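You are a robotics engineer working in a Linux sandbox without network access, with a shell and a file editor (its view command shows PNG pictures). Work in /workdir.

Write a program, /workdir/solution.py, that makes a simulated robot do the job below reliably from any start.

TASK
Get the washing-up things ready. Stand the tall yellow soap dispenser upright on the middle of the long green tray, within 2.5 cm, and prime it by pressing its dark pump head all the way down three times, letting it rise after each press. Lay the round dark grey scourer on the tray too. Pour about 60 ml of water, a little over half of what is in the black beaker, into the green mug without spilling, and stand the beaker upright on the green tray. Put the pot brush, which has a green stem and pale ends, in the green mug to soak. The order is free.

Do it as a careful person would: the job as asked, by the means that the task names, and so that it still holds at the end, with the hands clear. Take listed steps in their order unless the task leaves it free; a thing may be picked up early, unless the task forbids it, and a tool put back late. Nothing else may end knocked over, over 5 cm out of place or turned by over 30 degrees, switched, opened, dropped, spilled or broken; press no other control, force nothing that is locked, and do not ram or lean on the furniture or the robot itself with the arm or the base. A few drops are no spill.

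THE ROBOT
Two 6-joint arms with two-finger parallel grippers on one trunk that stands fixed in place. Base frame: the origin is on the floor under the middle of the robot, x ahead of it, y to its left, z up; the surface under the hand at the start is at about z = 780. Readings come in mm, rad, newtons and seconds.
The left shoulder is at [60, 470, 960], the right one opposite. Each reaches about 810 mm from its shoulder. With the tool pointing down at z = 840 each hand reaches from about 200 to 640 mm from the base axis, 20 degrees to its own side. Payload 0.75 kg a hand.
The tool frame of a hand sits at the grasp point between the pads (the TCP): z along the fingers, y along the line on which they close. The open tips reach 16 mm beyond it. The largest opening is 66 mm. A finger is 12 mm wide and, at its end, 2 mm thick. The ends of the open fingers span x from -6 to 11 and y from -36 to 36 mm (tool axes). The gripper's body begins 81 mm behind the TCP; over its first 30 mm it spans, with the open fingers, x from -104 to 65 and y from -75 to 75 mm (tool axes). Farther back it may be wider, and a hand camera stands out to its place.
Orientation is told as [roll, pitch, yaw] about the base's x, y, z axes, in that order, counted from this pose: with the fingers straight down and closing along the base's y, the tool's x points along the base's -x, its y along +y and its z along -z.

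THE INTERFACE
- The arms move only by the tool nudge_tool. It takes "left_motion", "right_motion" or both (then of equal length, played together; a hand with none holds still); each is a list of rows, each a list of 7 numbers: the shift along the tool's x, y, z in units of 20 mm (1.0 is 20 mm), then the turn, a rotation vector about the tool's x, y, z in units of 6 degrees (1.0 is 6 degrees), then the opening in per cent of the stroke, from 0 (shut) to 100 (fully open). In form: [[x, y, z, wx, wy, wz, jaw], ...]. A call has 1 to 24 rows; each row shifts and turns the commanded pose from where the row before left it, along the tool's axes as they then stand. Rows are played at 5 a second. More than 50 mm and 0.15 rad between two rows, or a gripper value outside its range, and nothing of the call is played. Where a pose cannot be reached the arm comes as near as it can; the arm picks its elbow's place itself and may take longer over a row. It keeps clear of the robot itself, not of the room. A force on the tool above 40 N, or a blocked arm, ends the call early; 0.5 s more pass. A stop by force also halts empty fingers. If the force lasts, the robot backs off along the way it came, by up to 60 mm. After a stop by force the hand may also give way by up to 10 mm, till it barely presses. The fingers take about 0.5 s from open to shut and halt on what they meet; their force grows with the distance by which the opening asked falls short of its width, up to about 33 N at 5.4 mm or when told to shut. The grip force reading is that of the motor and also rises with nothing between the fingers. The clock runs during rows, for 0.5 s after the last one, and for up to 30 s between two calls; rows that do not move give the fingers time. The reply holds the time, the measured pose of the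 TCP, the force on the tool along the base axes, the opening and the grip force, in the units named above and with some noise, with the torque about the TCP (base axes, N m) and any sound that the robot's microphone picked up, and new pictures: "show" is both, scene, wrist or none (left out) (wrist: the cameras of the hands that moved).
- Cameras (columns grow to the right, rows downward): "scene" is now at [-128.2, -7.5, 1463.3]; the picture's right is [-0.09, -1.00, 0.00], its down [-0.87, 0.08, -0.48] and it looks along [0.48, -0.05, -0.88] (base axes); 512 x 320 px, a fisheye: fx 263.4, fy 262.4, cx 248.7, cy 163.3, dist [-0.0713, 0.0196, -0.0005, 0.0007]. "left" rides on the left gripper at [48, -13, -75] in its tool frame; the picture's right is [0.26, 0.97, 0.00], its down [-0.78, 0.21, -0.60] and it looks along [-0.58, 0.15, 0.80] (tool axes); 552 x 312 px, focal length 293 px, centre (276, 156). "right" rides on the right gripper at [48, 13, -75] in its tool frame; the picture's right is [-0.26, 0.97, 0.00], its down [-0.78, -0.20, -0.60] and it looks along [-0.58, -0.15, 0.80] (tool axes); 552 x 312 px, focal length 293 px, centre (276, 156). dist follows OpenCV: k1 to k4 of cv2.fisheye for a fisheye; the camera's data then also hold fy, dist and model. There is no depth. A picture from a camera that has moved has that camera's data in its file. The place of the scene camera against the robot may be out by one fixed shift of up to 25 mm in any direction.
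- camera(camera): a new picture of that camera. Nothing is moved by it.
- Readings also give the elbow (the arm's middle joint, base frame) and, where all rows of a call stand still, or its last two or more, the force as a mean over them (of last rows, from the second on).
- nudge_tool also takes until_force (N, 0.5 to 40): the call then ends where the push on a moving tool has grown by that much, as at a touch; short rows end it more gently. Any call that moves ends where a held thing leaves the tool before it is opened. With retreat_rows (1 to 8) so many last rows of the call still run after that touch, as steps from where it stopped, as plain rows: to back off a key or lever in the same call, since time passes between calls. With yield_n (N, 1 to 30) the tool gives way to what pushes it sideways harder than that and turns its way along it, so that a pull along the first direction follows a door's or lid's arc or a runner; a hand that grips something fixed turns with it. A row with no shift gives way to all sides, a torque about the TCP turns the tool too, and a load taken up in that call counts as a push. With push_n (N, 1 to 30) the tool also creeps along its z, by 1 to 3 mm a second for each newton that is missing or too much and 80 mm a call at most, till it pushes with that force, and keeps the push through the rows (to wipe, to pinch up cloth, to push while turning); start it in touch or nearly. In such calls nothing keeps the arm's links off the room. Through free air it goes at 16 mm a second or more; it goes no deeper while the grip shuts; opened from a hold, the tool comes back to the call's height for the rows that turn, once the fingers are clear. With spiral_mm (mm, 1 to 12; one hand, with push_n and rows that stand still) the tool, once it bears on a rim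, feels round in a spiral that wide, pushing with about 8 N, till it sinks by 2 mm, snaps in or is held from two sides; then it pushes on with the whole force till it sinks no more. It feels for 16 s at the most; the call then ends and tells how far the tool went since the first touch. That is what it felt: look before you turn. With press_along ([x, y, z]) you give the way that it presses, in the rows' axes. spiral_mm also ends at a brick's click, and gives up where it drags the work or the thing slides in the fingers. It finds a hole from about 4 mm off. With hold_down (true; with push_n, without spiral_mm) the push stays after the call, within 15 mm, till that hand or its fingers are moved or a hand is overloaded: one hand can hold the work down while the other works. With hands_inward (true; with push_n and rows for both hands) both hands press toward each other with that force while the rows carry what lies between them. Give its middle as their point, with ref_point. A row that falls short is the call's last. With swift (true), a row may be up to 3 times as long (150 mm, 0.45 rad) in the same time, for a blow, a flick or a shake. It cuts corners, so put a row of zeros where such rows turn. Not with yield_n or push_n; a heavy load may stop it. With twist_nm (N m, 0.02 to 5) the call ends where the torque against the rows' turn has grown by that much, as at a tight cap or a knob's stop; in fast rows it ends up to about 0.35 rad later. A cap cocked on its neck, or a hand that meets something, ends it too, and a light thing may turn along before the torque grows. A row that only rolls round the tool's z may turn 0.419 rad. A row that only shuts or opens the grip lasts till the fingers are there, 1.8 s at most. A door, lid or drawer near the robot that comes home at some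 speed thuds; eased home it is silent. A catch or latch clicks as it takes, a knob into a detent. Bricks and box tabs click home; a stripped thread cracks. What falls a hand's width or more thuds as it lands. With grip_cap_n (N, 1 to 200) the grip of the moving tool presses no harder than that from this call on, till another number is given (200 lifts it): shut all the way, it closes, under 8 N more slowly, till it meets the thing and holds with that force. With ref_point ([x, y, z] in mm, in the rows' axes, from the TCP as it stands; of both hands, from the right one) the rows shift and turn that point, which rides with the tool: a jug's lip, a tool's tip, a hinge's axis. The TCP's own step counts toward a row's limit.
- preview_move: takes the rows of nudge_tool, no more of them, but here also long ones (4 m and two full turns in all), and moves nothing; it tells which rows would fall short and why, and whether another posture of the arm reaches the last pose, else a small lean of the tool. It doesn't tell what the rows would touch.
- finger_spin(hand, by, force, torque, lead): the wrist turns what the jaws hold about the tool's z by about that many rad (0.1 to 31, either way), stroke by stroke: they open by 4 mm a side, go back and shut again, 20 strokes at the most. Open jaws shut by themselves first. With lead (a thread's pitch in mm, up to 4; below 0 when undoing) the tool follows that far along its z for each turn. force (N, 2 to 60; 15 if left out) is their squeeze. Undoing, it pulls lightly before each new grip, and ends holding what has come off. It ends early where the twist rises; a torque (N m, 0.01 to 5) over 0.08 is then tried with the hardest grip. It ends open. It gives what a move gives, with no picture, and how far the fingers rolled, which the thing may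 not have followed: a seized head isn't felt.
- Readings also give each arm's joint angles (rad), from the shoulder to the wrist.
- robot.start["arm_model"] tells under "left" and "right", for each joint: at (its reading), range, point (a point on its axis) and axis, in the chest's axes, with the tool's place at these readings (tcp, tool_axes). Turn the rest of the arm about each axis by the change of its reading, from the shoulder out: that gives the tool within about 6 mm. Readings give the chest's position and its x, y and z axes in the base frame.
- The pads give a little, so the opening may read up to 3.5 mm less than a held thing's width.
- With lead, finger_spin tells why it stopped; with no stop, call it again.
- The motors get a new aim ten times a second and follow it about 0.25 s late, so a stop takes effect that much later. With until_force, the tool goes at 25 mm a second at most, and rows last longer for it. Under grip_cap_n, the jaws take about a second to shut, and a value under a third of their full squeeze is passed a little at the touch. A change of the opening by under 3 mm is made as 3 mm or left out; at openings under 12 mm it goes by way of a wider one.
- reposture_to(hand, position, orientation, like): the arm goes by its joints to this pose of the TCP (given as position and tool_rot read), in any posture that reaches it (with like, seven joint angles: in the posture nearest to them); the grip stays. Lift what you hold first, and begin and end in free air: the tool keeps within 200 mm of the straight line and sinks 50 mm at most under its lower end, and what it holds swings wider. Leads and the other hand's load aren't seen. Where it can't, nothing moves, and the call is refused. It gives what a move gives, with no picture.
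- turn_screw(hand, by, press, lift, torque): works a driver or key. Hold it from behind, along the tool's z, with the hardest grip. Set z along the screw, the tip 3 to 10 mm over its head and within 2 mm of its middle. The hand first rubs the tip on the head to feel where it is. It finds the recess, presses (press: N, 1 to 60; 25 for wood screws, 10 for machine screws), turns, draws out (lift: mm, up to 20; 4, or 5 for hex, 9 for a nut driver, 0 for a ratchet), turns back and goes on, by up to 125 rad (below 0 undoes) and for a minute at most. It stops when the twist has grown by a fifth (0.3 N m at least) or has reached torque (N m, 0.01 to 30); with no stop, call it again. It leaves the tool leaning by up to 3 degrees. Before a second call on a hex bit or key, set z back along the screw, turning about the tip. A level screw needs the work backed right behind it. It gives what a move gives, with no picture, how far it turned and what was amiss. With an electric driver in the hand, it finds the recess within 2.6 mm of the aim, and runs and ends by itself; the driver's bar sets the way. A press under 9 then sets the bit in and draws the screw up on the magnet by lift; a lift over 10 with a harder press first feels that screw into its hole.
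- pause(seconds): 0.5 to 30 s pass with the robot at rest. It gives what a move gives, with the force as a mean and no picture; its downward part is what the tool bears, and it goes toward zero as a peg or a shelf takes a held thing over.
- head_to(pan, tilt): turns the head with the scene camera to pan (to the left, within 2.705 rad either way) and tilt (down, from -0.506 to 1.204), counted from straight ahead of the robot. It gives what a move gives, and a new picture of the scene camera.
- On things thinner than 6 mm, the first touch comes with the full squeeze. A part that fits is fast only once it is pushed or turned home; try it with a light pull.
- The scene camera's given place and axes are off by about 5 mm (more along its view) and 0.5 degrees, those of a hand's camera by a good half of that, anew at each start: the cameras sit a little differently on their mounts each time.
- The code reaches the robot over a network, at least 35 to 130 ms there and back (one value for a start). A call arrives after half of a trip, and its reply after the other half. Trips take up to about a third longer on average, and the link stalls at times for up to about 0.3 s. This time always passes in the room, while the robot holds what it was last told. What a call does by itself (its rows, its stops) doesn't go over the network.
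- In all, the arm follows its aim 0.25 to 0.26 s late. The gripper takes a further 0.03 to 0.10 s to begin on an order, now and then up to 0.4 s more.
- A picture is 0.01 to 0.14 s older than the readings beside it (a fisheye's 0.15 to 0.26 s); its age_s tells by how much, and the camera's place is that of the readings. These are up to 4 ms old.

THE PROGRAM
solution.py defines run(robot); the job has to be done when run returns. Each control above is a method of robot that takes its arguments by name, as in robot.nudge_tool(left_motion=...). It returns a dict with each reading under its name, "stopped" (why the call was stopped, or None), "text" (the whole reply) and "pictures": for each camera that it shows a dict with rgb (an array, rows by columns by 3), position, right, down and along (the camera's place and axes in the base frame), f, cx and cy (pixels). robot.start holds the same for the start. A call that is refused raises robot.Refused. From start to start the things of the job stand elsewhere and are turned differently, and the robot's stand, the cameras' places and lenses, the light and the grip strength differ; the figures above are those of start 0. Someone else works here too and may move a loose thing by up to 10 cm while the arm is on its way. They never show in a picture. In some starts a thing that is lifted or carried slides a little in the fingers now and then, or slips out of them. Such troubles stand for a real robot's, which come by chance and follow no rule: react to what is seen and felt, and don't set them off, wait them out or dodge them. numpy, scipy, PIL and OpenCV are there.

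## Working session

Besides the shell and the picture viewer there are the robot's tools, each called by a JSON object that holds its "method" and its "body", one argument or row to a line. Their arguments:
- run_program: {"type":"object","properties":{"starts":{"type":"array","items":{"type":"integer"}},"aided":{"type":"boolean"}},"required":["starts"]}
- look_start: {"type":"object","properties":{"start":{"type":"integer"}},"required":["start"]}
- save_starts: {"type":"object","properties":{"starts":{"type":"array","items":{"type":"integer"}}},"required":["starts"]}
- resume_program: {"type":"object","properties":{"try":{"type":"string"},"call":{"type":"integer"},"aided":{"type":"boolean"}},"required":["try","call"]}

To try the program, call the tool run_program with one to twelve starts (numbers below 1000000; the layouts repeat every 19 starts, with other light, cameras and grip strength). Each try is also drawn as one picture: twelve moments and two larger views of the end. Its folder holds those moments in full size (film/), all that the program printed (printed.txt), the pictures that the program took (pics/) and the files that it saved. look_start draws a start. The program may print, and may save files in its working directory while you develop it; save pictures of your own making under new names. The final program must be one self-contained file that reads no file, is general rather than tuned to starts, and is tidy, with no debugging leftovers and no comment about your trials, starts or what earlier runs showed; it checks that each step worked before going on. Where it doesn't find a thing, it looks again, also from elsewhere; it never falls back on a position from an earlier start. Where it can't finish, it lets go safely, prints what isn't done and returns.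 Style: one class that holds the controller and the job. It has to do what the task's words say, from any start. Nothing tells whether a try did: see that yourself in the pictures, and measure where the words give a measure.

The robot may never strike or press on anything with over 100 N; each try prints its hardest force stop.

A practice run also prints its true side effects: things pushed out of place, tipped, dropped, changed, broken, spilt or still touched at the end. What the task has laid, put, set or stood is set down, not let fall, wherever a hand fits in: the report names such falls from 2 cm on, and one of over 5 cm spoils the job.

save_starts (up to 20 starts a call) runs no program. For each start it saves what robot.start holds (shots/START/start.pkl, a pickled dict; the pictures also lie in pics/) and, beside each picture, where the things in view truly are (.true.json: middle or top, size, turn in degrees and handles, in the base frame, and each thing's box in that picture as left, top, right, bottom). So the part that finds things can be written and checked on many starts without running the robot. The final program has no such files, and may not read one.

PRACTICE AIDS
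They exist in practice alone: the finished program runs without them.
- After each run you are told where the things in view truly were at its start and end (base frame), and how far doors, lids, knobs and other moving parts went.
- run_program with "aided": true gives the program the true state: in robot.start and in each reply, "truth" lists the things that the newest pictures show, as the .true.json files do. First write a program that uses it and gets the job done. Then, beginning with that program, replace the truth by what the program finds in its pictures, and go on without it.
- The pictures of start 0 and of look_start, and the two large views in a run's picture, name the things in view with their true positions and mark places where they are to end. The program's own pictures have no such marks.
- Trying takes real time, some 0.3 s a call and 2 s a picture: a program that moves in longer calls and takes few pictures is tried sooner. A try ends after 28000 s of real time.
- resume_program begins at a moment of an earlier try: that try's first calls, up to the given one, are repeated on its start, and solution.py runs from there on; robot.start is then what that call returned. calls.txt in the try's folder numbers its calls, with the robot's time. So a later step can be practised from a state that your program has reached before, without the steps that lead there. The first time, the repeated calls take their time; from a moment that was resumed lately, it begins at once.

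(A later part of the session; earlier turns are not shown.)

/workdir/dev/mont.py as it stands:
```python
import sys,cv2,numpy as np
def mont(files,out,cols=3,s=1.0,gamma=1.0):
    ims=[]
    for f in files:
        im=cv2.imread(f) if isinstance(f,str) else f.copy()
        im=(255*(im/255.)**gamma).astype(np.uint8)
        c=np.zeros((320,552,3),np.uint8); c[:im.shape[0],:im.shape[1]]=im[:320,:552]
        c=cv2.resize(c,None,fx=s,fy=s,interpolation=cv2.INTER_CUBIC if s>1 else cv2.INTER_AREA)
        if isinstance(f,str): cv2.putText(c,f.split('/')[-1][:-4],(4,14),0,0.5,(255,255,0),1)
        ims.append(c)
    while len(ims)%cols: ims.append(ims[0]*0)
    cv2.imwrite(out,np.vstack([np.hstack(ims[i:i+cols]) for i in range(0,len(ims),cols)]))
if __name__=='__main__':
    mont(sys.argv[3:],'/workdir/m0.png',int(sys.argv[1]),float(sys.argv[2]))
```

```bash
cd /workdir; grep -n "" runs/007_start0/printed.txt | sed -n '22,72p' | sed 's/ dq \[[^]]*\] bias \[[^]]*\]//' | cut -c1-150;  python3 dev/mont.py 3 0.9 $(ls runs/007_start0/pics/*right.png | sed -n '3,10p') $(ls runs/007_start0/pics/*scene.png | tail -1)
```

```text
22:grip left at [431.9  48.4 817.9] err [ 0.9 -0.6 -0.1] [0.2 0.4 0.2] F [-10.8, 9.5, 6.0] w 53.3 33.2 t 37.8
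23:line left at [429.4  50.9 825.2] err [ -1.6   1.9 -22.8] [1.6 2.  0.1] F [7.2, -3.2, -11.6] w 53.3 32.9 t 39.9
24:line left at [432.7  51.2 915.6] err [  1.7   2.2 -27.4] [2.  1.8 0.6] F [-1.8, 0.9, -10.2] w 53.3 33.1 t 42.6
25:  settle left at [430.5  49.  940.1] err [-0.5  0.  -2.9] [ 0.2  0.5 -0.2] F [1.2, -1.9, -9.7] w 53.3 32.8 t 43.6
26:  settle left at [432.   48.6 945.1] err [ 1.  -0.4  2.1] [-0.2 -0.1 -0. ] F [8.8, -8.0, -6.2] w 53.3 33.1 t 44.7
27:[{'name': 'beaker', 'centre': [432.0, 49.0, 949.0], 'size': [64.0, 61.0, 85.0], 'yaw': -144.0, 'tilt': 1, 'foot_top_z': [906.0, 993.0]}]
28:jmove right at [ 172.2 -219.9 1014. ] err [ 3.4 -1.6 -2.7] [-1.5 -0.3 -0.2] F [5.5, 11.8, 4.6] w 66.0 0.0 t 49.0
29:line left at [318.5  -2.9 930.4] err [ 2.5 -3.2  7.4] [-0.5 -0.7  0.2] F [10.3, -13.4, -5.0] w 53.3 32.8 t 52.3
30:  settle left at [315.4  -2.1 928.3] err [-0.6 -2.4  5.3] [-0.6 -0.6 -0.5] F [8.4, -12.6, -3.9] w 53.3 33.2 t 53.3
31:line left at [313.1  19.9 918.6] err [-1.4  2.8 13.1] [-1.1 -0.4 -0.3] F [-10.0, 15.7, -3.4] w 53.3 32.6 t 56.1
32:  settle left at [313.6  17.8 909. ] err [-0.9  0.7  3.5] [-0.2 -0.1 -0.1] F [-9.9, 15.6, -2.1] w 53.3 33.2 t 57.1
33:line left at [313.8  22.8 901. ] err [-0.2 -0.3  4.1] [-0.3 -0.4 -0. ] F [-11.2, 17.2, -5.0] w 53.3 32.6 t 59.1
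34:  settle left at [313.   22.1 899.3] err [-1.  -1.   2.4] [-0.1 -0.2 -0.1] F [-6.7, 13.2, -0.7] w 53.3 32.9 t 60.1
35:tilt 40 left at [313.3  21.6 899.9] err [-0.7 -1.5  3. ] [-0.2 -0.3 -0.1] F [-6.8, 10.5, -0.9] w 53.3 32.6 t 62.7
36:[([314.0, 20.0, 902.0], 39)]
37:line left at [313.3  24.5 898.2] err [-0.5 -0.6 -0.3] [-0.3 -0.1  0. ] F [-11.7, 21.9, -4.6] w 53.3 32.9 t 64.4
38:  settle left at [313.6  24.7 898.7] err [-0.2 -0.4  0.2] [0.3 0.1 0.1] F [-9.9, 15.8, -1.9] w 53.3 32.7 t 65.4
39:tilt 50 left at [313.9  24.2 899.3] err [ 0.1 -0.9  0.7] [0.2 0.  0.1] F [-6.3, 10.2, -2.2] w 53.3 32.9 t 67.9
40:[([314.0, 22.0, 902.0], 49)]
41:line left at [313.4  25.9 901.3] err [-0.4  0.5  0.8] [ 0.1 -0.   0.1] F [-12.6, 22.7, -5.3] w 53.3 33.0 t 69.0
42:  settle left at [314.   24.9 899.6] err [ 0.2 -0.5 -0.8] [ 0.1  0.  -0. ] F [-12.1, 20.9, -5.5] w 53.3 32.7 t 70.0
43:tilt 54 left at [314.3  24.3 900.8] err [ 0.5 -1.1  0.3] [ 0.  -0.1  0.1] F [-8.4, 16.2, -3.2] w 53.3 32.8 t 72.6
44:[([315.0, 22.0, 903.0], 53)]
45:line left at [313.6  24.8 901.2] err [-0.2 -0.6 -0.2] [-0.3  0.2 -0.3] F [-12.4, 23.9, -4.9] w 53.3 33.2 t 73.7
46:  settle left at [314.   25.  901.9] err [ 0.2 -0.5  0.5] [0.1 0.2 0.1] F [-12.2, 21.8, -4.4] w 53.3 32.8 t 74.7
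47:tilt 58 left at [313.5  24.8 900.9] err [-0.2 -0.6 -0.5] [0.3 0.1 0. ] F [-5.3, 10.4, -1.0] w 53.3 32.5 t 77.3
48:[([314.0, 22.0, 904.0], 57)]
49:line left at [313.6  25.  902.8] err [-0.2 -0.2 -0.5] [0.1 0.1 0.4] F [-13.5, 26.1, -4.9] w 53.3 32.7 t 78.8
50:  settle left at [314.4  25.  902.9] err [ 0.6 -0.2 -0.4] [ 0.4 -0.1  0.2] F [-7.3, 14.1, -1.2] w 53.3 32.1 t 79.8
51:tilt 62 left at [314.5  24.8 903.2] err [ 0.7 -0.4 -0.1] [ 0.3 -0.1  0.2] F [-5.6, 10.7, -0.8] w 53.3 32.2 t 82.3
52:[([316.0, 21.0, 906.0], 61)]
53:line left at [313.6  23.8 905.1] err [-0.2 -0.9 -0.1] [0.  0.1 0.2] F [-15.1, 28.4, -6.0] w 53.3 32.6 t 83.4
54:  settle left at [314.8  23.7 903.4] err [ 1.  -1.  -1.8] [ 0.  -0.1 -0.1] F [7.4, -14.0, 4.1] w 53.0 32.3 t 84.4
55:tilt 66 left at [314.6  24.  902.9] err [ 0.8 -0.7 -2.3] [ 0.1 -0.1 -0.1] F [5.9, -10.7, 3.4] w 53.0 31.9 t 87.0
56:[([316.0, 20.0, 905.0], 65)]
57:line left at [313.5  23.7 881.8] err [ -0.5   0.6 -15.2] [ 1.9  0.2 -0.5] F [12.0, -19.0, -2.4] w 53.0 32.0 t 90.1
58:  settle left at [313.1  22.9 893.7] err [-0.9 -0.2 -3.2] [0.3 0.2 0. ] F [10.7, -19.6, -2.4] w 53.0 32.4 t 91.1
59:tilt 40 left at [313.7  23.8 894.1] err [-0.2  0.7 -2.8] [0.3 0.2 0.1] F [9.7, -17.3, -3.4] w 53.0 32.1 t 93.7
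60:[([314.0, 22.0, 898.0], 37)]
61:line left at [314.9  -0.5 921.6] err [-1.1 -0.8 -1.4] [ 0.1 -0.1 -0.2] F [12.1, -15.3, -6.1] w 53.0 32.4 t 98.0
62:  settle left at [316.4   0.3 922.3] err [ 0.4  0.1 -0.7] [-0.1  0.   0.2] F [8.8, -12.4, -8.9] w 53.0 32.7 t 99.0
63:line left at [428.5  52.2 950.3] err [-2.5  3.2  7.3] [-0.8  0.  -0.1] F [-7.7, 6.6, -3.0] w 53.0 32.0 t 102.2
64:line left at [438.   46.9 861. ] err [ 7.  -2.1 23. ] [-1.9 -1.4  0.7] F [3.0, -1.9, 4.0] w 53.0 32.4 t 105.0
65:  settle left at [432.4  49.1 841.5] err [1.4 0.1 3.5] [-0.4 -0.6  0.1] F [3.6, -1.8, 3.2] w 53.0 32.4 t 106.0
66:line left at [431.6  50.1 835.4] err [0.6 1.1 1.4] [-0.1 -0.3  0.2] F [-0.6, 0.7, 1.8] w 53.0 32.1 t 107.3
67:line left at [431.1  50.7 830.8] err [0.1 1.7 0.8] [ 0.1 -0.1  0.2] F [-2.0, 1.4, 4.2] w 53.0 32.2 t 108.5
68:line left at [431.4  50.9 827.4] err [0.4 1.9 1.4] [ 0.1 -0.1  0.3] F [-2.9, 1.5, 4.5] w 53.0 32.6 t 109.7
69:line left at [431.1  50.7 823.7] err [0.1 1.7 1.7] [ 0.  -0.   0.2] F [-1.5, 1.1, 5.3] w 53.0 32.3 t 110.9
70:line left at [431.   50.8 819.9] err [0.  1.8 1.9] [ 0.1 -0.1  0.2] F [-1.7, 1.3, 5.4] w 53.0 31.6 t 112.1
71:line left at [431.5  50.  819. ] err [0.5 1.  5. ] [-0.4 -0.2  0.3] F [-3.5, 3.5, 7.4] w 53.0 32.4 t 113.3
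72:line left at [431.2  49.4 818.3] err [0.2 0.4 8.3] [-0.5 -0.3  0.1] F [-7.9, 6.4, 10.0] w 53.0 32.7 t 114.5
```

View /workdir/m0.png

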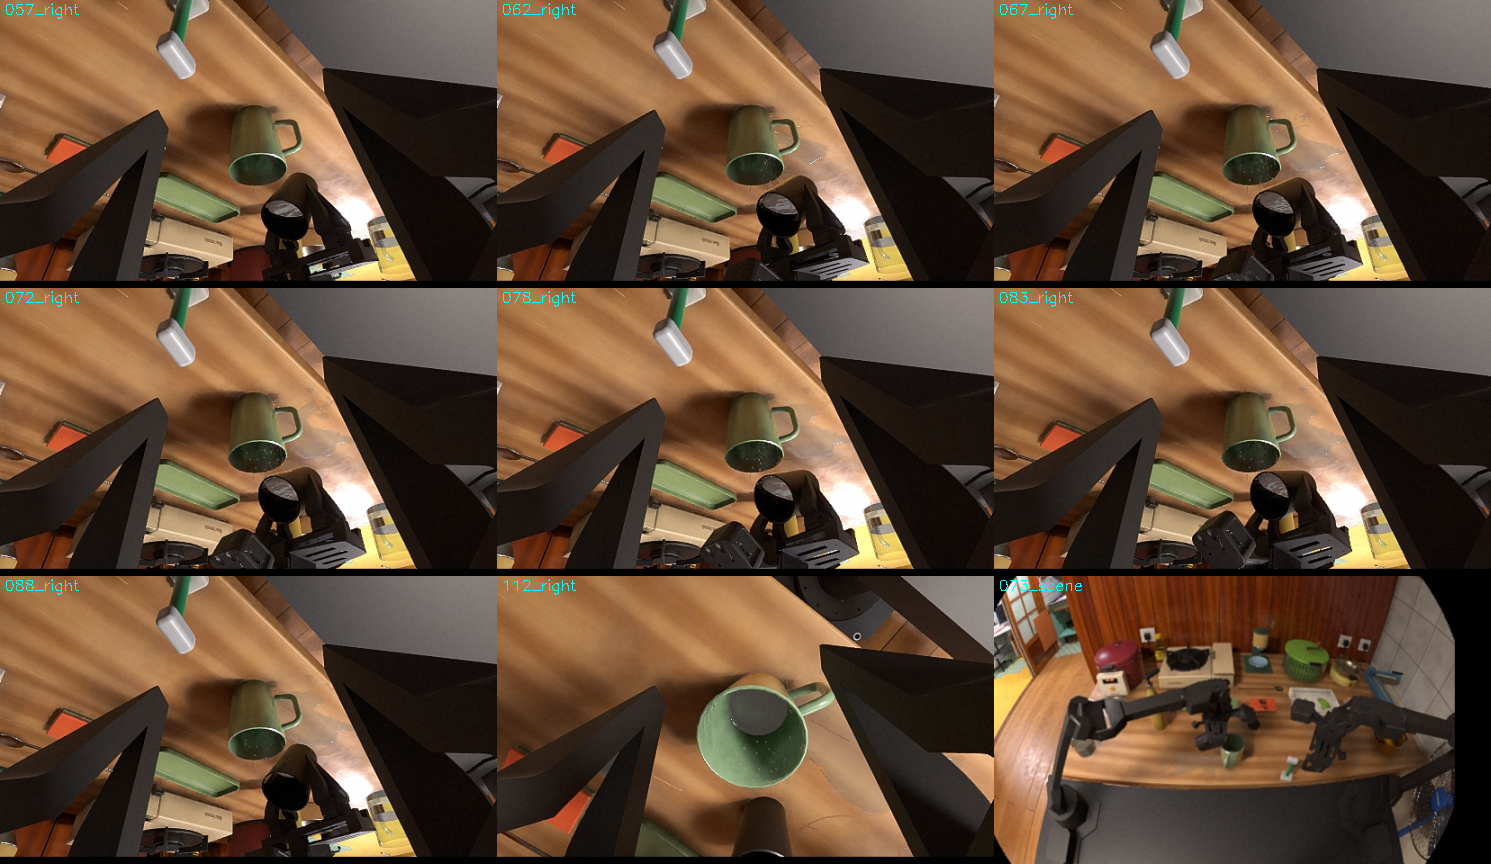

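```bash
cd /workdir; ls; ls dev runs; wc -l dev/*.py
```

```text
dev
m0.png
m1.png
m2.png
m3.png
pics
runs
shots
solution.py
start0
summ.py
dev:
a1.py
a2.py
a3.py
a4.py
a5.py
base.py
col.pkl
e1.py
e2.py
e3.py
e4.py
mont.py
shots.pkl
vis0.py
vs.pkl
vs2.pkl

runs:
002_start9
003_start0
004_start0
005_start0
006_start0
007_start0
    7 dev/a1.py
   20 dev/a2.py
   50 dev/a3.py
   23 dev/a4.py
   56 dev/a5.py
  110 dev/base.py
   32 dev/e1.py
   39 dev/e2.py
   38 dev/e3.py
   30 dev/e4.py
   14 dev/mont.py
  152 dev/vis0.py
  571 total
```

```bash
cd /workdir; cat dev/base.py; cat dev/e4.py
```

```text
import math, time, json, pickle
import numpy as np, cv2
from scipy.spatial.transform import Rotation as Rot
np.set_printoptions(precision=2, suppress=True, linewidth=200)
R0 = np.diag([-1.0, 1.0, -1.0])
def rpy_to_R(rpy): return Rot.from_euler('xyz', rpy).as_matrix() @ R0
def R_to_rpy(R): return Rot.from_matrix(R @ R0).as_euler('xyz')
def rv(v): return Rot.from_rotvec(v).as_matrix()
def logR(R): return Rot.from_matrix(R).as_rotvec()
def aim(az, dip, roll=0.0):
    az, dip, roll = np.radians([az, dip, roll])
    z = np.array([math.cos(dip)*math.cos(az), math.cos(dip)*math.sin(az), -math.sin(dip)])
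    y = np.array([-math.sin(az), math.cos(az), 0.0])
    return np.column_stack([np.cross(y, z), y, z]) @ rv([0, 0, roll])
class Dev:
    def __init__(s, robot):
        s.r = robot; s.last = robot.start; s.jaw = {'left':100,'right':100}
        s.cmd = {h: s.pose(h) for h in ('left','right')}
        s.log = []
    def pose(s, h): return np.array(s.last[h+'_position'], float), rpy_to_R(s.last[h+'_tool_rot'])
    def rows(s, p0, R0_, p1, R1, jaw, step=30, astep=0.12):
        w = logR(R0_.T @ R1)
        n = max(1, int(math.ceil(max(np.linalg.norm(p1-p0)/step, np.linalg.norm(w)/astep))))
        out = []
        for i in range(n):
            R = R0_ @ rv(w*i/n)
            out.append([*(R.T @ (p1-p0)/n/20), *(w/n/math.radians(6)), jaw])
        return [[float(x) for x in r] for r in out]
    def move(s, h, p, R, jaw=None, step=30, astep=0.12, **kw):
        if jaw is not None: s.jaw[h] = jaw
        p = np.array(p, float)
        rows = s.rows(*s.cmd[h], p, R, s.jaw[h], step, astep)
        for i in range(0, len(rows), 24):
            s.last = s.r.nudge_tool(**{h+'_motion': rows[i:i+24]}, **kw)
        s.cmd[h] = (p, R)
        q, Q = s.pose(h)
        print(h, 'move', p, 'err', q-p, np.degrees(logR(Q @ R.T)), 'F', s.last[h+'_force'], 'w', s.last[h+'_width'], 'stop', s.last['stopped'], 't', s.last['t'])
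    def cam(s, c, tag=''):
        r = s.r.camera(camera=c)
        s.log.append((tag, c, r, s.last))
        return r
    def save(s): pickle.dump(s.log, open('log.pkl','wb'))
def Rz(a): c,s=math.cos(a),math.sin(a); return np.array([[c,-s,0],[s,c,0],[0,0,1.]])
def Ry(a): c,s=math.cos(a),math.sin(a); return np.array([[c,0,s],[0,1.,0],[-s,0,c]])
L1,L2,L3,OFF=305.9,300.0,199.7,0.1967
SH={'left':np.array([60,470,960.]),'right':np.array([60,-470,960.])}; SG={'left':-1,'right':1}
def fk(h,q):
    s=SG[h]; B=Rz(s*q[0]); e=SH[h]+B@Ry(q[1]+OFF)[:,2]*L1; F=B@Ry(q[1]+q[2]); w=e+F[:,2]*L2
    R=F@Rz(s*q[3])@Ry(q[4])@Rz(s*q[5]); return w+R[:,2]*L3,R
def ik(h,p,R):
    s=SG[h]; w=p-R[:,2]*L3-SH[h]; az=math.atan2(w[1],w[0]); r=math.hypot(w[0],w[1]); D=np.linalg.norm(w)
    if D>L1+L2-3: return []
    a=math.acos((L1*L1+D*D-L2*L2)/(2*L1*D)); b=math.acos((L2*L2+D*D-L1*L1)/(2*L2*D)); t=math.atan2(r,w[2])
    q2=t-a-OFF; q3=t+b-q2; M=(Rz(az)@Ry(t+b)).T@R; out=[]
    for f in (1,-1):
        q5=f*math.acos(np.clip(M[2,2],-1,1)); q4=math.atan2(f*M[1,2],f*M[0,2]); q6=math.atan2(f*M[2,1],-f*M[2,0])
        q=np.array([s*az,q2,q3,s*q4,q5,s*q6])
        if np.all(q>[-3.05,-1.81,0.04,-3.05,-1.83,-3.05]) and np.all(q<[3.05,1.22,3.1,3.05,2.19,3.05]): out.append(q)
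    return out
CAMP={'left':np.array([48,-13,-75.]),'right':np.array([48,13,-75.])}
CAMA={'left':np.array([-0.58,0.15,0.80]),'right':np.array([-0.58,-0.15,0.80])}
def look_pose(h,target,R,dist):
    a=R@CAMA[h]/np.linalg.norm(CAMA[h]); return np.array(target,float)-a*dist-R@CAMP[h]
def radial(h,p): return math.degrees(math.atan2(p[1]-SH[h][1],p[0]-SH[h][0]))
def q6(r,h): q=r[h+'_joint angles']; return np.array(q[:2]+q[3:])
def repo(d,h,p,R,flip=None):
    qs=ik(h,np.array(p,float),R)
    if not qs: print('no ik',p); return False
    q0=q6(d.last,h); q=min(qs,key=lambda q: abs(q[3])+abs(q[5])) if flip is None else qs[flip]
    t=d.last['t']
    try: d.last=d.r.reposture_to(hand=h,position=[float(x) for x in p],orientation=[float(x) for x in R_to_rpy(R)],like=[float(x) for x in [q[0],q[1],0,*q[2:]]])
    except d.r.Refused as e: print('refused',e); return False
    d.cmd[h]=(np.array(p,float),R); P,Q=d.pose(h)
    print(h,'repo',np.array(p),'err',P-p,np.degrees(logR(Q@R.T)),'dq',np.degrees(q6(d.last,h)-q),'dt %.1f'%(d.last['t']-t),d.last['stopped'])
    return True
class J(Dev):
    def __init__(s,robot,off):
        super().__init__(robot); s.q={h:q6(s.last,h) for h in SH}; s.off=off; s.tgt=dict(s.q)
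    def play(s,h,path,jaw=None,**kw):
        if jaw is not None: s.jaw[h]=jaw
        rows=[]; p,R=fk(h,s.q[h])
        for q in path:
            p1,R1=fk(h,q); rows.append([float(x) for x in [*(R.T@(p1-p)/20),*(logR(R.T@R1)/math.radians(6)),s.jaw[h]]]); p,R=p1,R1
        for i in range(0,len(rows),24):
            s.last=s.r.nudge_tool(**{h+'_motion':rows[i:i+24]},**kw)
            for k in s.last:
                if 'reach' in k or 'sound' in k or 'heard' in k: print('!!',k,s.last[k])
            if s.last['stopped']: print('!! stopped',s.last['stopped'])
        s.q[h]=path[-1]
    def true(s,h): return fk(h,q6(s.last,h)+s.off[h])
    def sol(s,h,p,R,ref=None):
        ref=s.tgt[h] if ref is None else ref
        return min([q-s.off[h] for q in ik(h,np.array(p,float),R)],key=lambda q:abs(q-ref).sum())
    def rep(s,h,tag):
        p,R=s.true(h); p1,R1=fk(h,s.tgt[h]+s.off[h])
        print(tag,h,'at',p.round(1),'err',(p-p1).round(1),np.degrees(logR(R@R1.T)).round(1),'dq',np.degrees(q6(s.last,h)-s.tgt[h]).round(1),'bias',np.degrees(s.q[h]-s.tgt[h]).round(1),'F',s.last[h+'_force'],'w',s.last[h+'_width'],s.last[h+'_grasp_force'],'t',s.last['t'])
    def jmove(s,h,p,R,ref=None,step=.07):
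        q=s.sol(h,p,R,ref); n=int(abs(q-s.q[h]).max()/step)+1; n=max(n,int(np.linalg.norm(fk(h,q)[0]-fk(h,s.q[h])[0])/25)+1); s.play(h,np.linspace(s.q[h],q,n+1)[1:]); s.tgt[h]=q; s.rep(h,'jmove')
    def line(s,h,p,R=None,step=10,astep=.06,about=None,**kw):
        p0,Ra=fk(h,s.tgt[h]+s.off[h]); R=Ra if R is None else R; w=logR(Ra.T@R); p=np.array(p,float); n=int(max(np.linalg.norm(p-p0)/step,np.linalg.norm(w)/astep))+1
        bias=s.q[h]-s.tgt[h]; path=[]; a=np.zeros(3) if about is None else about
        for i in range(1,n+1):
            Ri=Ra@rv(w*i/n); s.tgt[h]=s.sol(h,p0+Ra@a+(p+R@a-p0-Ra@a)*i/n-Ri@a,Ri); path.append(s.tgt[h]+bias)
        s.play(h,path,**kw); s.rep(h,'line')
    def settle(s,h,n=2,g=.8):
        for i in range(n):
            d=(s.tgt[h]-q6(s.last,h))*g; s.play(h,[s.q[h]+d/2,s.q[h]+d]); s.rep(h,'  settle')
    def grip(s,h,jaw,**kw): s.play(h,[s.q[h]]*3,jaw,**kw); s.rep(h,'grip')
    def pos(s,h): return fk(h,s.tgt[h]+s.off[h])[0]
OFF0={'left':np.radians([1.07,1.09,-1.21,-3.58,0.99,-1.4]),'right':np.radians([-1.22,.46,-1.54,2.,3.74,1.05])}
def run(robot):
    d = J(robot,OFF0); h='left'
    robot.head_to(pan=0.0, tilt=0.85)
    d.jmove(h,[300,300,1100],aim(-30,90)); d.settle(h)
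    for j in (100,80,60,35,15,0): d.grip(h,j); d.cam(h,'fingers')
    d.grip(h,100)
    b=np.array([431,49,780.]); mug=np.array([306+13.9,-39-5.6,780.])
    R=aim(-50-18,40); g=b+[0,0,38]
    d.jmove(h,g-R[:,2]*130+[0,0,60],R)
    d.line(h,g-R[:,2]*80); d.settle(h,3); d.cam(h,'pre')
    d.line(h,g-R[:,2]*35); d.settle(h,2); d.cam(h,'pre')
    d.line(h,g,step=6); d.settle(h,2); d.cam(h,'at')
    d.grip(h,0); d.cam(h,'held')
    d.line(h,g+[0,0,30],step=5); d.cam(h,'held')
    d.line(h,g+[0,0,125]); d.settle(h); d.cam('scene')
    print([t for t in d.last['truth'] if t['name']=='beaker'])
    d.jmove('right',look_pose('right',mug+[0,0,60],aim(60,75),380),aim(60,75)); d.cam('right','mug')
    lip=R.T@(np.array([0,0,47.])+aim(-68,0)[:,2]*31)
    az=-85; u=aim(az,0)[:,2]
    for t,H in ((0,95),(25,60),(40,38),(50,30),(54,28),(58,25),(62,23),(66,21),(40,38),(0,95)):
        Rt=aim(az,40+t); d.line(h,mug+[0,0,95+H]-u*14-Rt@lip,Rt,about=lip,astep=.04)
        d.settle(h,1)
        if 40<=t: d.last=robot.pause(seconds=2); d.rep(h,'tilt %d'%t); r=d.cam('right','pour%d'%t); print([(x['centre'],x['tilt']) for x in r['truth'] if x['name'] in('beaker',)])
        if t==58: d.cam('scene'); d.cam(h)
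    d.line(h,g+[0,0,125],R); d.line(h,g+[0,0,20]); d.settle(h,1)
    for k in range(7): d.line(h,d.pos(h)-[0,0,4],step=2)
    d.grip(h,100); d.line(h,g-R[:,2]*80); d.line(h,g-R[:,2]*130+[0,0,60])
    d.jmove(h,look_pose(h,b+[0,0,50],aim(-60,100),220),aim(-60,100)); d.cam(h,'level')
    d.jmove('right',look_pose('right',mug+[0,0,20],aim(50,112),230),aim(50,112)); d.cam('right','mug')
    d.save()
```

```bash
cd /workdir; cat dev/vis0.py; cat dev/mont.py
```

```text
import math, pickle, json, sys
import numpy as np, cv2
from scipy.spatial.transform import Rotation as Rot
from scipy.optimize import least_squares
sys.path.insert(0,'/workdir/dev')
from base import rv, logR, Rz, rpy_to_R, q6, fk
np.set_printoptions(precision=2, suppress=True, linewidth=200)
class View:
    def __init__(s,p):
        s.rgb=p['rgb']; s.C=np.array(p['position'],float)
        u,_,vt=np.linalg.svd(np.column_stack([p['right'],p['down'],p['along']])); s.R=u@vt
        s.f=np.array([p['f'],p.get('fy',p['f'])]); s.c=np.array([p['cx'],p['cy']]); s.k=p.get('dist')
        s.C0,s.R0=s.C.copy(),s.R.copy()
    def setd(s,d): s.C=s.C0+d[:3]; s.R=rv(d[3:])@s.R0
    def pix(s,n):
        if s.k is not None:
            r=np.linalg.norm(n,axis=-1,keepdims=True)+1e-9; t=np.arctan(r); t2=t*t
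            n=n/r*t*(1+t2*(s.k[0]+t2*(s.k[1]+t2*(s.k[2]+t2*s.k[3]))))
        return n*s.f+s.c-0.5
    def project(s,P):
        X=(P-s.C)@s.R; return s.pix(X[...,:2]/X[...,2:])
def lathe(prof,n=72):
    a=np.arange(n)*2*np.pi/n
    return np.vstack([np.column_stack([r*np.cos(a),r*np.sin(a),np.full(n,z)]) for r,z in prof])
def slab(prof,c=(0,0)):
    a=np.linspace(0,np.pi/2,7); out=[]
    for hx,hy,r,z in prof:
        for sx in(-1,1):
            for sy in(-1,1): out.append(np.column_stack([c[0]+sx*(hx-r+r*np.cos(a)),c[1]+sy*(hy-r+r*np.sin(a)),np.full(7,z)]))
    return np.vstack(out)
def rbox(hx,hy,z0,z1,r,c=(0,0)):
    return slab([(hx-r*(1-math.cos(t)),hy-r*(1-math.cos(t)),max(r*math.cos(t),0.01),z) for t in (0,.5,1,1.57) for z in (z0+r*(1-math.sin(t)),z1-r*(1-math.sin(t)))],c)
P0=dict(b_r0=24,b_r1=32,m_r0=36,m_r1=40,s_r0=20,s_r1=27.5,s_z=7,s_r2=20,t_x0=114,t_y0=42,t_r=18,t_x1=120,t_y1=47.5,
        d_r=28,d_z=150,d_rn=12,d_zn=195,d_rc=13,d_zc=201,br_h=20,br_x=16,br_y=12,br_r=5.5,br_tx=15,br_ty=8,br_tz=104,p_y=8,p_l=27,p_z=237)
def shapes(p):
    return {'beaker':[lathe([(p['b_r0'],0),(p['b_r1'],85)])],
     'tea mug':[lathe([(p['m_r0'],0),(p['m_r1'],95)])],
     'steel scourer':[lathe([(p['s_r0'],0),(p['s_r1'],p['s_z']),(p['s_r1'],26-p['s_z']),(p['s_r2'],26)])],
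     'sponge tray':[slab([(p['t_x0'],p['t_y0'],p['t_r']-4,0),(p['t_x1'],p['t_y1'],p['t_r'],16)])],
     'soap dispenser':[lathe([(p['d_r'],0),(p['d_r'],p['d_z']),(p['d_rn'],p['d_zn'])]),lathe([(p['d_rn'],p['d_zn']),(p['d_rn'],p['d_zc'])]),lathe([(p['d_rc'],p['d_zc']),(p['d_rc'],215)]),rbox(p['p_y'],p['p_l'],p['p_z'],251,3,(0,-17.5))],
     'pot brush':[slab([(21,16,4,0),(p['br_x'],p['br_y'],4,p['br_h'])]),lathe([(p['br_r'],p['br_h']),(p['br_r'],p['br_tz'])],24),rbox(p['br_tx'],p['br_ty'],p['br_tz'],118,4)]}
def place(t):
    c=np.array(t['centre'],float); R=Rz(math.radians(t['yaw'])); c[2]=780
    if t['name']=='tea mug': c=c-R[:,0]*15
    return c,R
def hull(v,P):
    X=(P-v.C)@v.R
    if X[:,2].min()<10: return None
    n=X[:,:2]/X[:,2:]; i=cv2.convexHull((n*1000).astype(np.float32),returnPoints=False)[:,0]
    return P[i],n[i],X[i,2]
def contour(v,P,step=3):
    h=hull(v,P)
    if h is None: return None
    Q,n,z=h; j=np.roll(np.arange(len(Q)),-1); L=np.linalg.norm(n[j]-n,axis=1)*v.f[0]; cum=np.r_[0,np.cumsum(L)]
    t=np.arange(0.5,cum[-1],step); k=np.searchsorted(cum,t,'right')-1; a=(t-cum[k])/L[k]
    b=(a/z[j[k]])/((1-a)/z[k]+a/z[j[k]]); S=Q[k]+(Q[j[k]]-Q[k])*b[:,None]
    u=v.project(S); d=Q[j[k]]-Q[k]; d/=np.linalg.norm(d,axis=1,keepdims=True); T=v.project(S+d*.1)-u; T/=np.linalg.norm(T,axis=1,keepdims=True)
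    return S,u,np.column_stack([T[:,1],-T[:,0]])
NAMES=['beaker','tea mug','steel scourer','sponge tray','soap dispenser','pot brush']
def load_shots(i,c):
    s=pickle.load(open(f'/workdir/shots/{i}/start.pkl','rb')); v=View(s['pictures'][c]); v.read=s; v.cam=c; v.tag=f's{i}{c}'
    v.truth={t['name']:t for t in json.load(open(f'/workdir/shots/{i}/pics/000_{c}.true.json'))['things']}; return v
def boxfit(v,SH):
    def res(d):
        v.setd(d); r=[d[:3]/15,d[3:]/(0.01 if v.cam=='scene' else .08)]
        for n in ['beaker','steel scourer','sponge tray','pot brush']:
            t=v.truth.get(n)
            if t and 'box' in t:
                c,R=place(t); u=v.project(np.vstack(SH[n])@R.T+c); r.append((np.r_[u.min(0),u.max(0)]+.5-t['box'])/.7)
        return np.concatenate(r)
    o=least_squares(res,np.zeros(6),loss='cauchy',x_scale=[1,1,1,.002,.002,.002]); v.setd(o.x); return o.x
def draw(v,SH,s=2,names=NAMES):
    im=cv2.resize(v.rgb[...,::-1],None,fx=s,fy=s,interpolation=cv2.INTER_CUBIC)
    for n in names:
        if n in v.truth:
            c,R=place(v.truth[n])
            for P in SH[n]:
                k=contour(v,P@R.T+c,2)
                if k:
                    for u in k[1]:
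                        if 0<u[0]<v.rgb.shape[1]-1 and 0<u[1]<v.rgb.shape[0]-1: im[int((u[1]+.5)*s),int((u[0]+.5)*s)]=(255,255,0)
    return im
def load_log(run):
    out=[]
    for k,(tag,c,r,last) in enumerate(pickle.load(open(f'/workdir/runs/{run}/log.pkl','rb'))):
        v=View(r['pictures'][c]); v.read=last; v.cam=c; v.tag=f'{run[:3]}_{k}{c}'; v.truth={t['name']:t for t in r['truth']}; v.what=tag
        for n in list(v.truth):
            if v.truth[n].get('tilt',0)>3: del v.truth[n]
        out.append(v)
    return out
# open fingers in the picture, by hand
FING={'left':[np.array([[-5,84],[176,68],[176,102],[36,316],[-5,316]]),np.array([[372,118],[556,215],[556,316],[383,316],[358,144]])]}
FING['right']=[np.column_stack([551-p[:,0],p[:,1]+3]) for p in FING['left']]
def fmask(v,m=10):
    M=np.zeros(v.rgb.shape[:2],np.uint8)
    if v.cam!='scene':
        for p in FING[v.cam]: cv2.fillPoly(M,[p.astype(np.int32)],1)
        M=cv2.dilate(M,np.ones((2*m+1,2*m+1),np.uint8))
    return M
def feat(v):
    if not hasattr(v,'F'):
        L=np.log(cv2.GaussianBlur(v.rgb.astype(np.float32),(0,0),0.6)+12)
        v.F=np.dstack([0.6*L.mean(2),1.5*(L[...,0]-L[...,1]),1.2*(L[...,2]-L[...,1])]); v.lin=v.rgb.astype(np.float32)
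    return v.F
def sample(img,u,n,offs):
    t=np.column_stack([-n[:,1],n[:,0]]); acc=0
    for a in (-1,0,1):
        g=(u[:,None]+n[:,None]*offs[None,:,None]+a*t[:,None]).astype(np.float32)
        acc=acc+cv2.remap(img,g[...,0],g[...,1],cv2.INTER_LINEAR,borderMode=cv2.BORDER_REPLICATE)
    return acc/3
def edges(v,u,n,K):
    offs=np.arange(-K-3,K+3.01,0.5); F=sample(feat(v),u,n,offs); G=np.linalg.norm(F[:,6:]-F[:,:-6],axis=2)[:,3:-3]; o=offs[6:-6]
    k=np.argmax(G*np.exp(-.5*(o/K)**2),1); g=G[np.arange(len(u)),k]
    u1=u+n*o[k][:,None]; o2=np.arange(-2.5,2.51,.5); C=sample(v.lin,u1,n,o2); a,b=C[:,:2].mean(1),C[:,-2:].mean(1)
    w=np.clip(((C-b[:,None])*(a-b)[:,None]).sum(2)/(((a-b)**2).sum(1)[:,None]+1),0,1)
    return u1+n*((w.sum(1)*.5-2.75))[:,None],g
def visible(v,SH,step=3):
    parts=[]
    for n in NAMES:
        if n in v.truth:
            c,R=place(v.truth[n])
            for j,P in enumerate(SH[n]):
                W=P@R.T+c; k=contour(v,W,step)
                if k and len(k[0])>3: parts.append((n,j,k,np.linalg.norm(W.mean(0)-v.C)))
    H,Wd=v.rgb.shape[:2]; M=fmask(v); out=[]
    for n,j,(S,u,nn),d in parts:
        ok=(u[:,0]>4)&(u[:,0]<Wd-5)&(u[:,1]>4)&(u[:,1]<H-5)
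        ok[ok]=M[u[ok,1].astype(int),u[ok,0].astype(int)]==0
        for n2,j2,k2,d2 in parts:
            if (n2,j2)!=(n,j) and (n2==n or d2<d):
                poly=k2[1].astype(np.float32)
                ok[ok]=[cv2.pointPolygonTest(poly,(float(a),float(b)),True)<-2 for a,b in u[ok]]
        if ok.sum()>2: out.append((n,j,S[ok],u[ok],nn[ok]))
    return out
def getd(v): return np.r_[v.C-v.C0,logR(v.R@v.R0.T)]
def edgefit(v,SH,Ks=(6,4,3,2,2)):
    for K in Ks:
        V=visible(v,SH)
        if not V: return None
        S,u,n=[np.vstack([x[i] for x in V]) for i in (2,3,4)]; m,g=edges(v,u,n,K); w=np.clip(g/.3,0,1)
        def res(d): v.setd(d); return np.r_[((v.project(S)-m)*n).sum(1)*w/(K/4),d[:3]/15,d[3:]/.08]
        o=least_squares(res,getd(v),loss='cauchy',x_scale=[1,1,1,.002,.002,.002]); v.setd(o.x)
    return np.median(np.abs(((v.project(S)-m)*n).sum(1)))
def toolpose(v): return np.array(v.read[v.cam+'_position']),rpy_to_R(v.read[v.cam+'_tool_rot'])
def toolerr(v):
    p,R=toolpose(v); D=v.R@v.R0.T; pt=v.C+D@(p-v.C0)
    return np.r_[R.T@(pt-p),logR(R.T@D@R)]
def settoolerr(v,e):
    p,R=toolpose(v); D=R@rv(e[3:])@R.T; v.R=D@v.R0; v.C=p+R@e[:3]-D@(p-v.C0)
def hulldist(v,P,m):
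    Q,_,_=hull(v,P); a=v.project(Q); b=np.roll(a,-1,0); t=b-a; t/=np.linalg.norm(t,axis=1,keepdims=True)+1e-9
    n=np.column_stack([t[:,1],-t[:,0]]); return (m@n.T-(a*n).sum(1)).max(1)
import sys,cv2,numpy as np
def mont(files,out,cols=3,s=1.0,gamma=1.0):
    ims=[]
    for f in files:
        im=cv2.imread(f) if isinstance(f,str) else f.copy()
        im=(255*(im/255.)**gamma).astype(np.uint8)
        c=np.zeros((320,552,3),np.uint8); c[:im.shape[0],:im.shape[1]]=im[:320,:552]
        c=cv2.resize(c,None,fx=s,fy=s,interpolation=cv2.INTER_CUBIC if s>1 else cv2.INTER_AREA)
        if isinstance(f,str): cv2.putText(c,f.split('/')[-1][:-4],(4,14),0,0.5,(255,255,0),1)
        ims.append(c)
    while len(ims)%cols: ims.append(ims[0]*0)
    cv2.imwrite(out,np.vstack([np.hstack(ims[i:i+cols]) for i in range(0,len(ims),cols)]))
if __name__=='__main__':
    mont(sys.argv[3:],'/workdir/m0.png',int(sys.argv[1]),float(sys.argv[2]))
```

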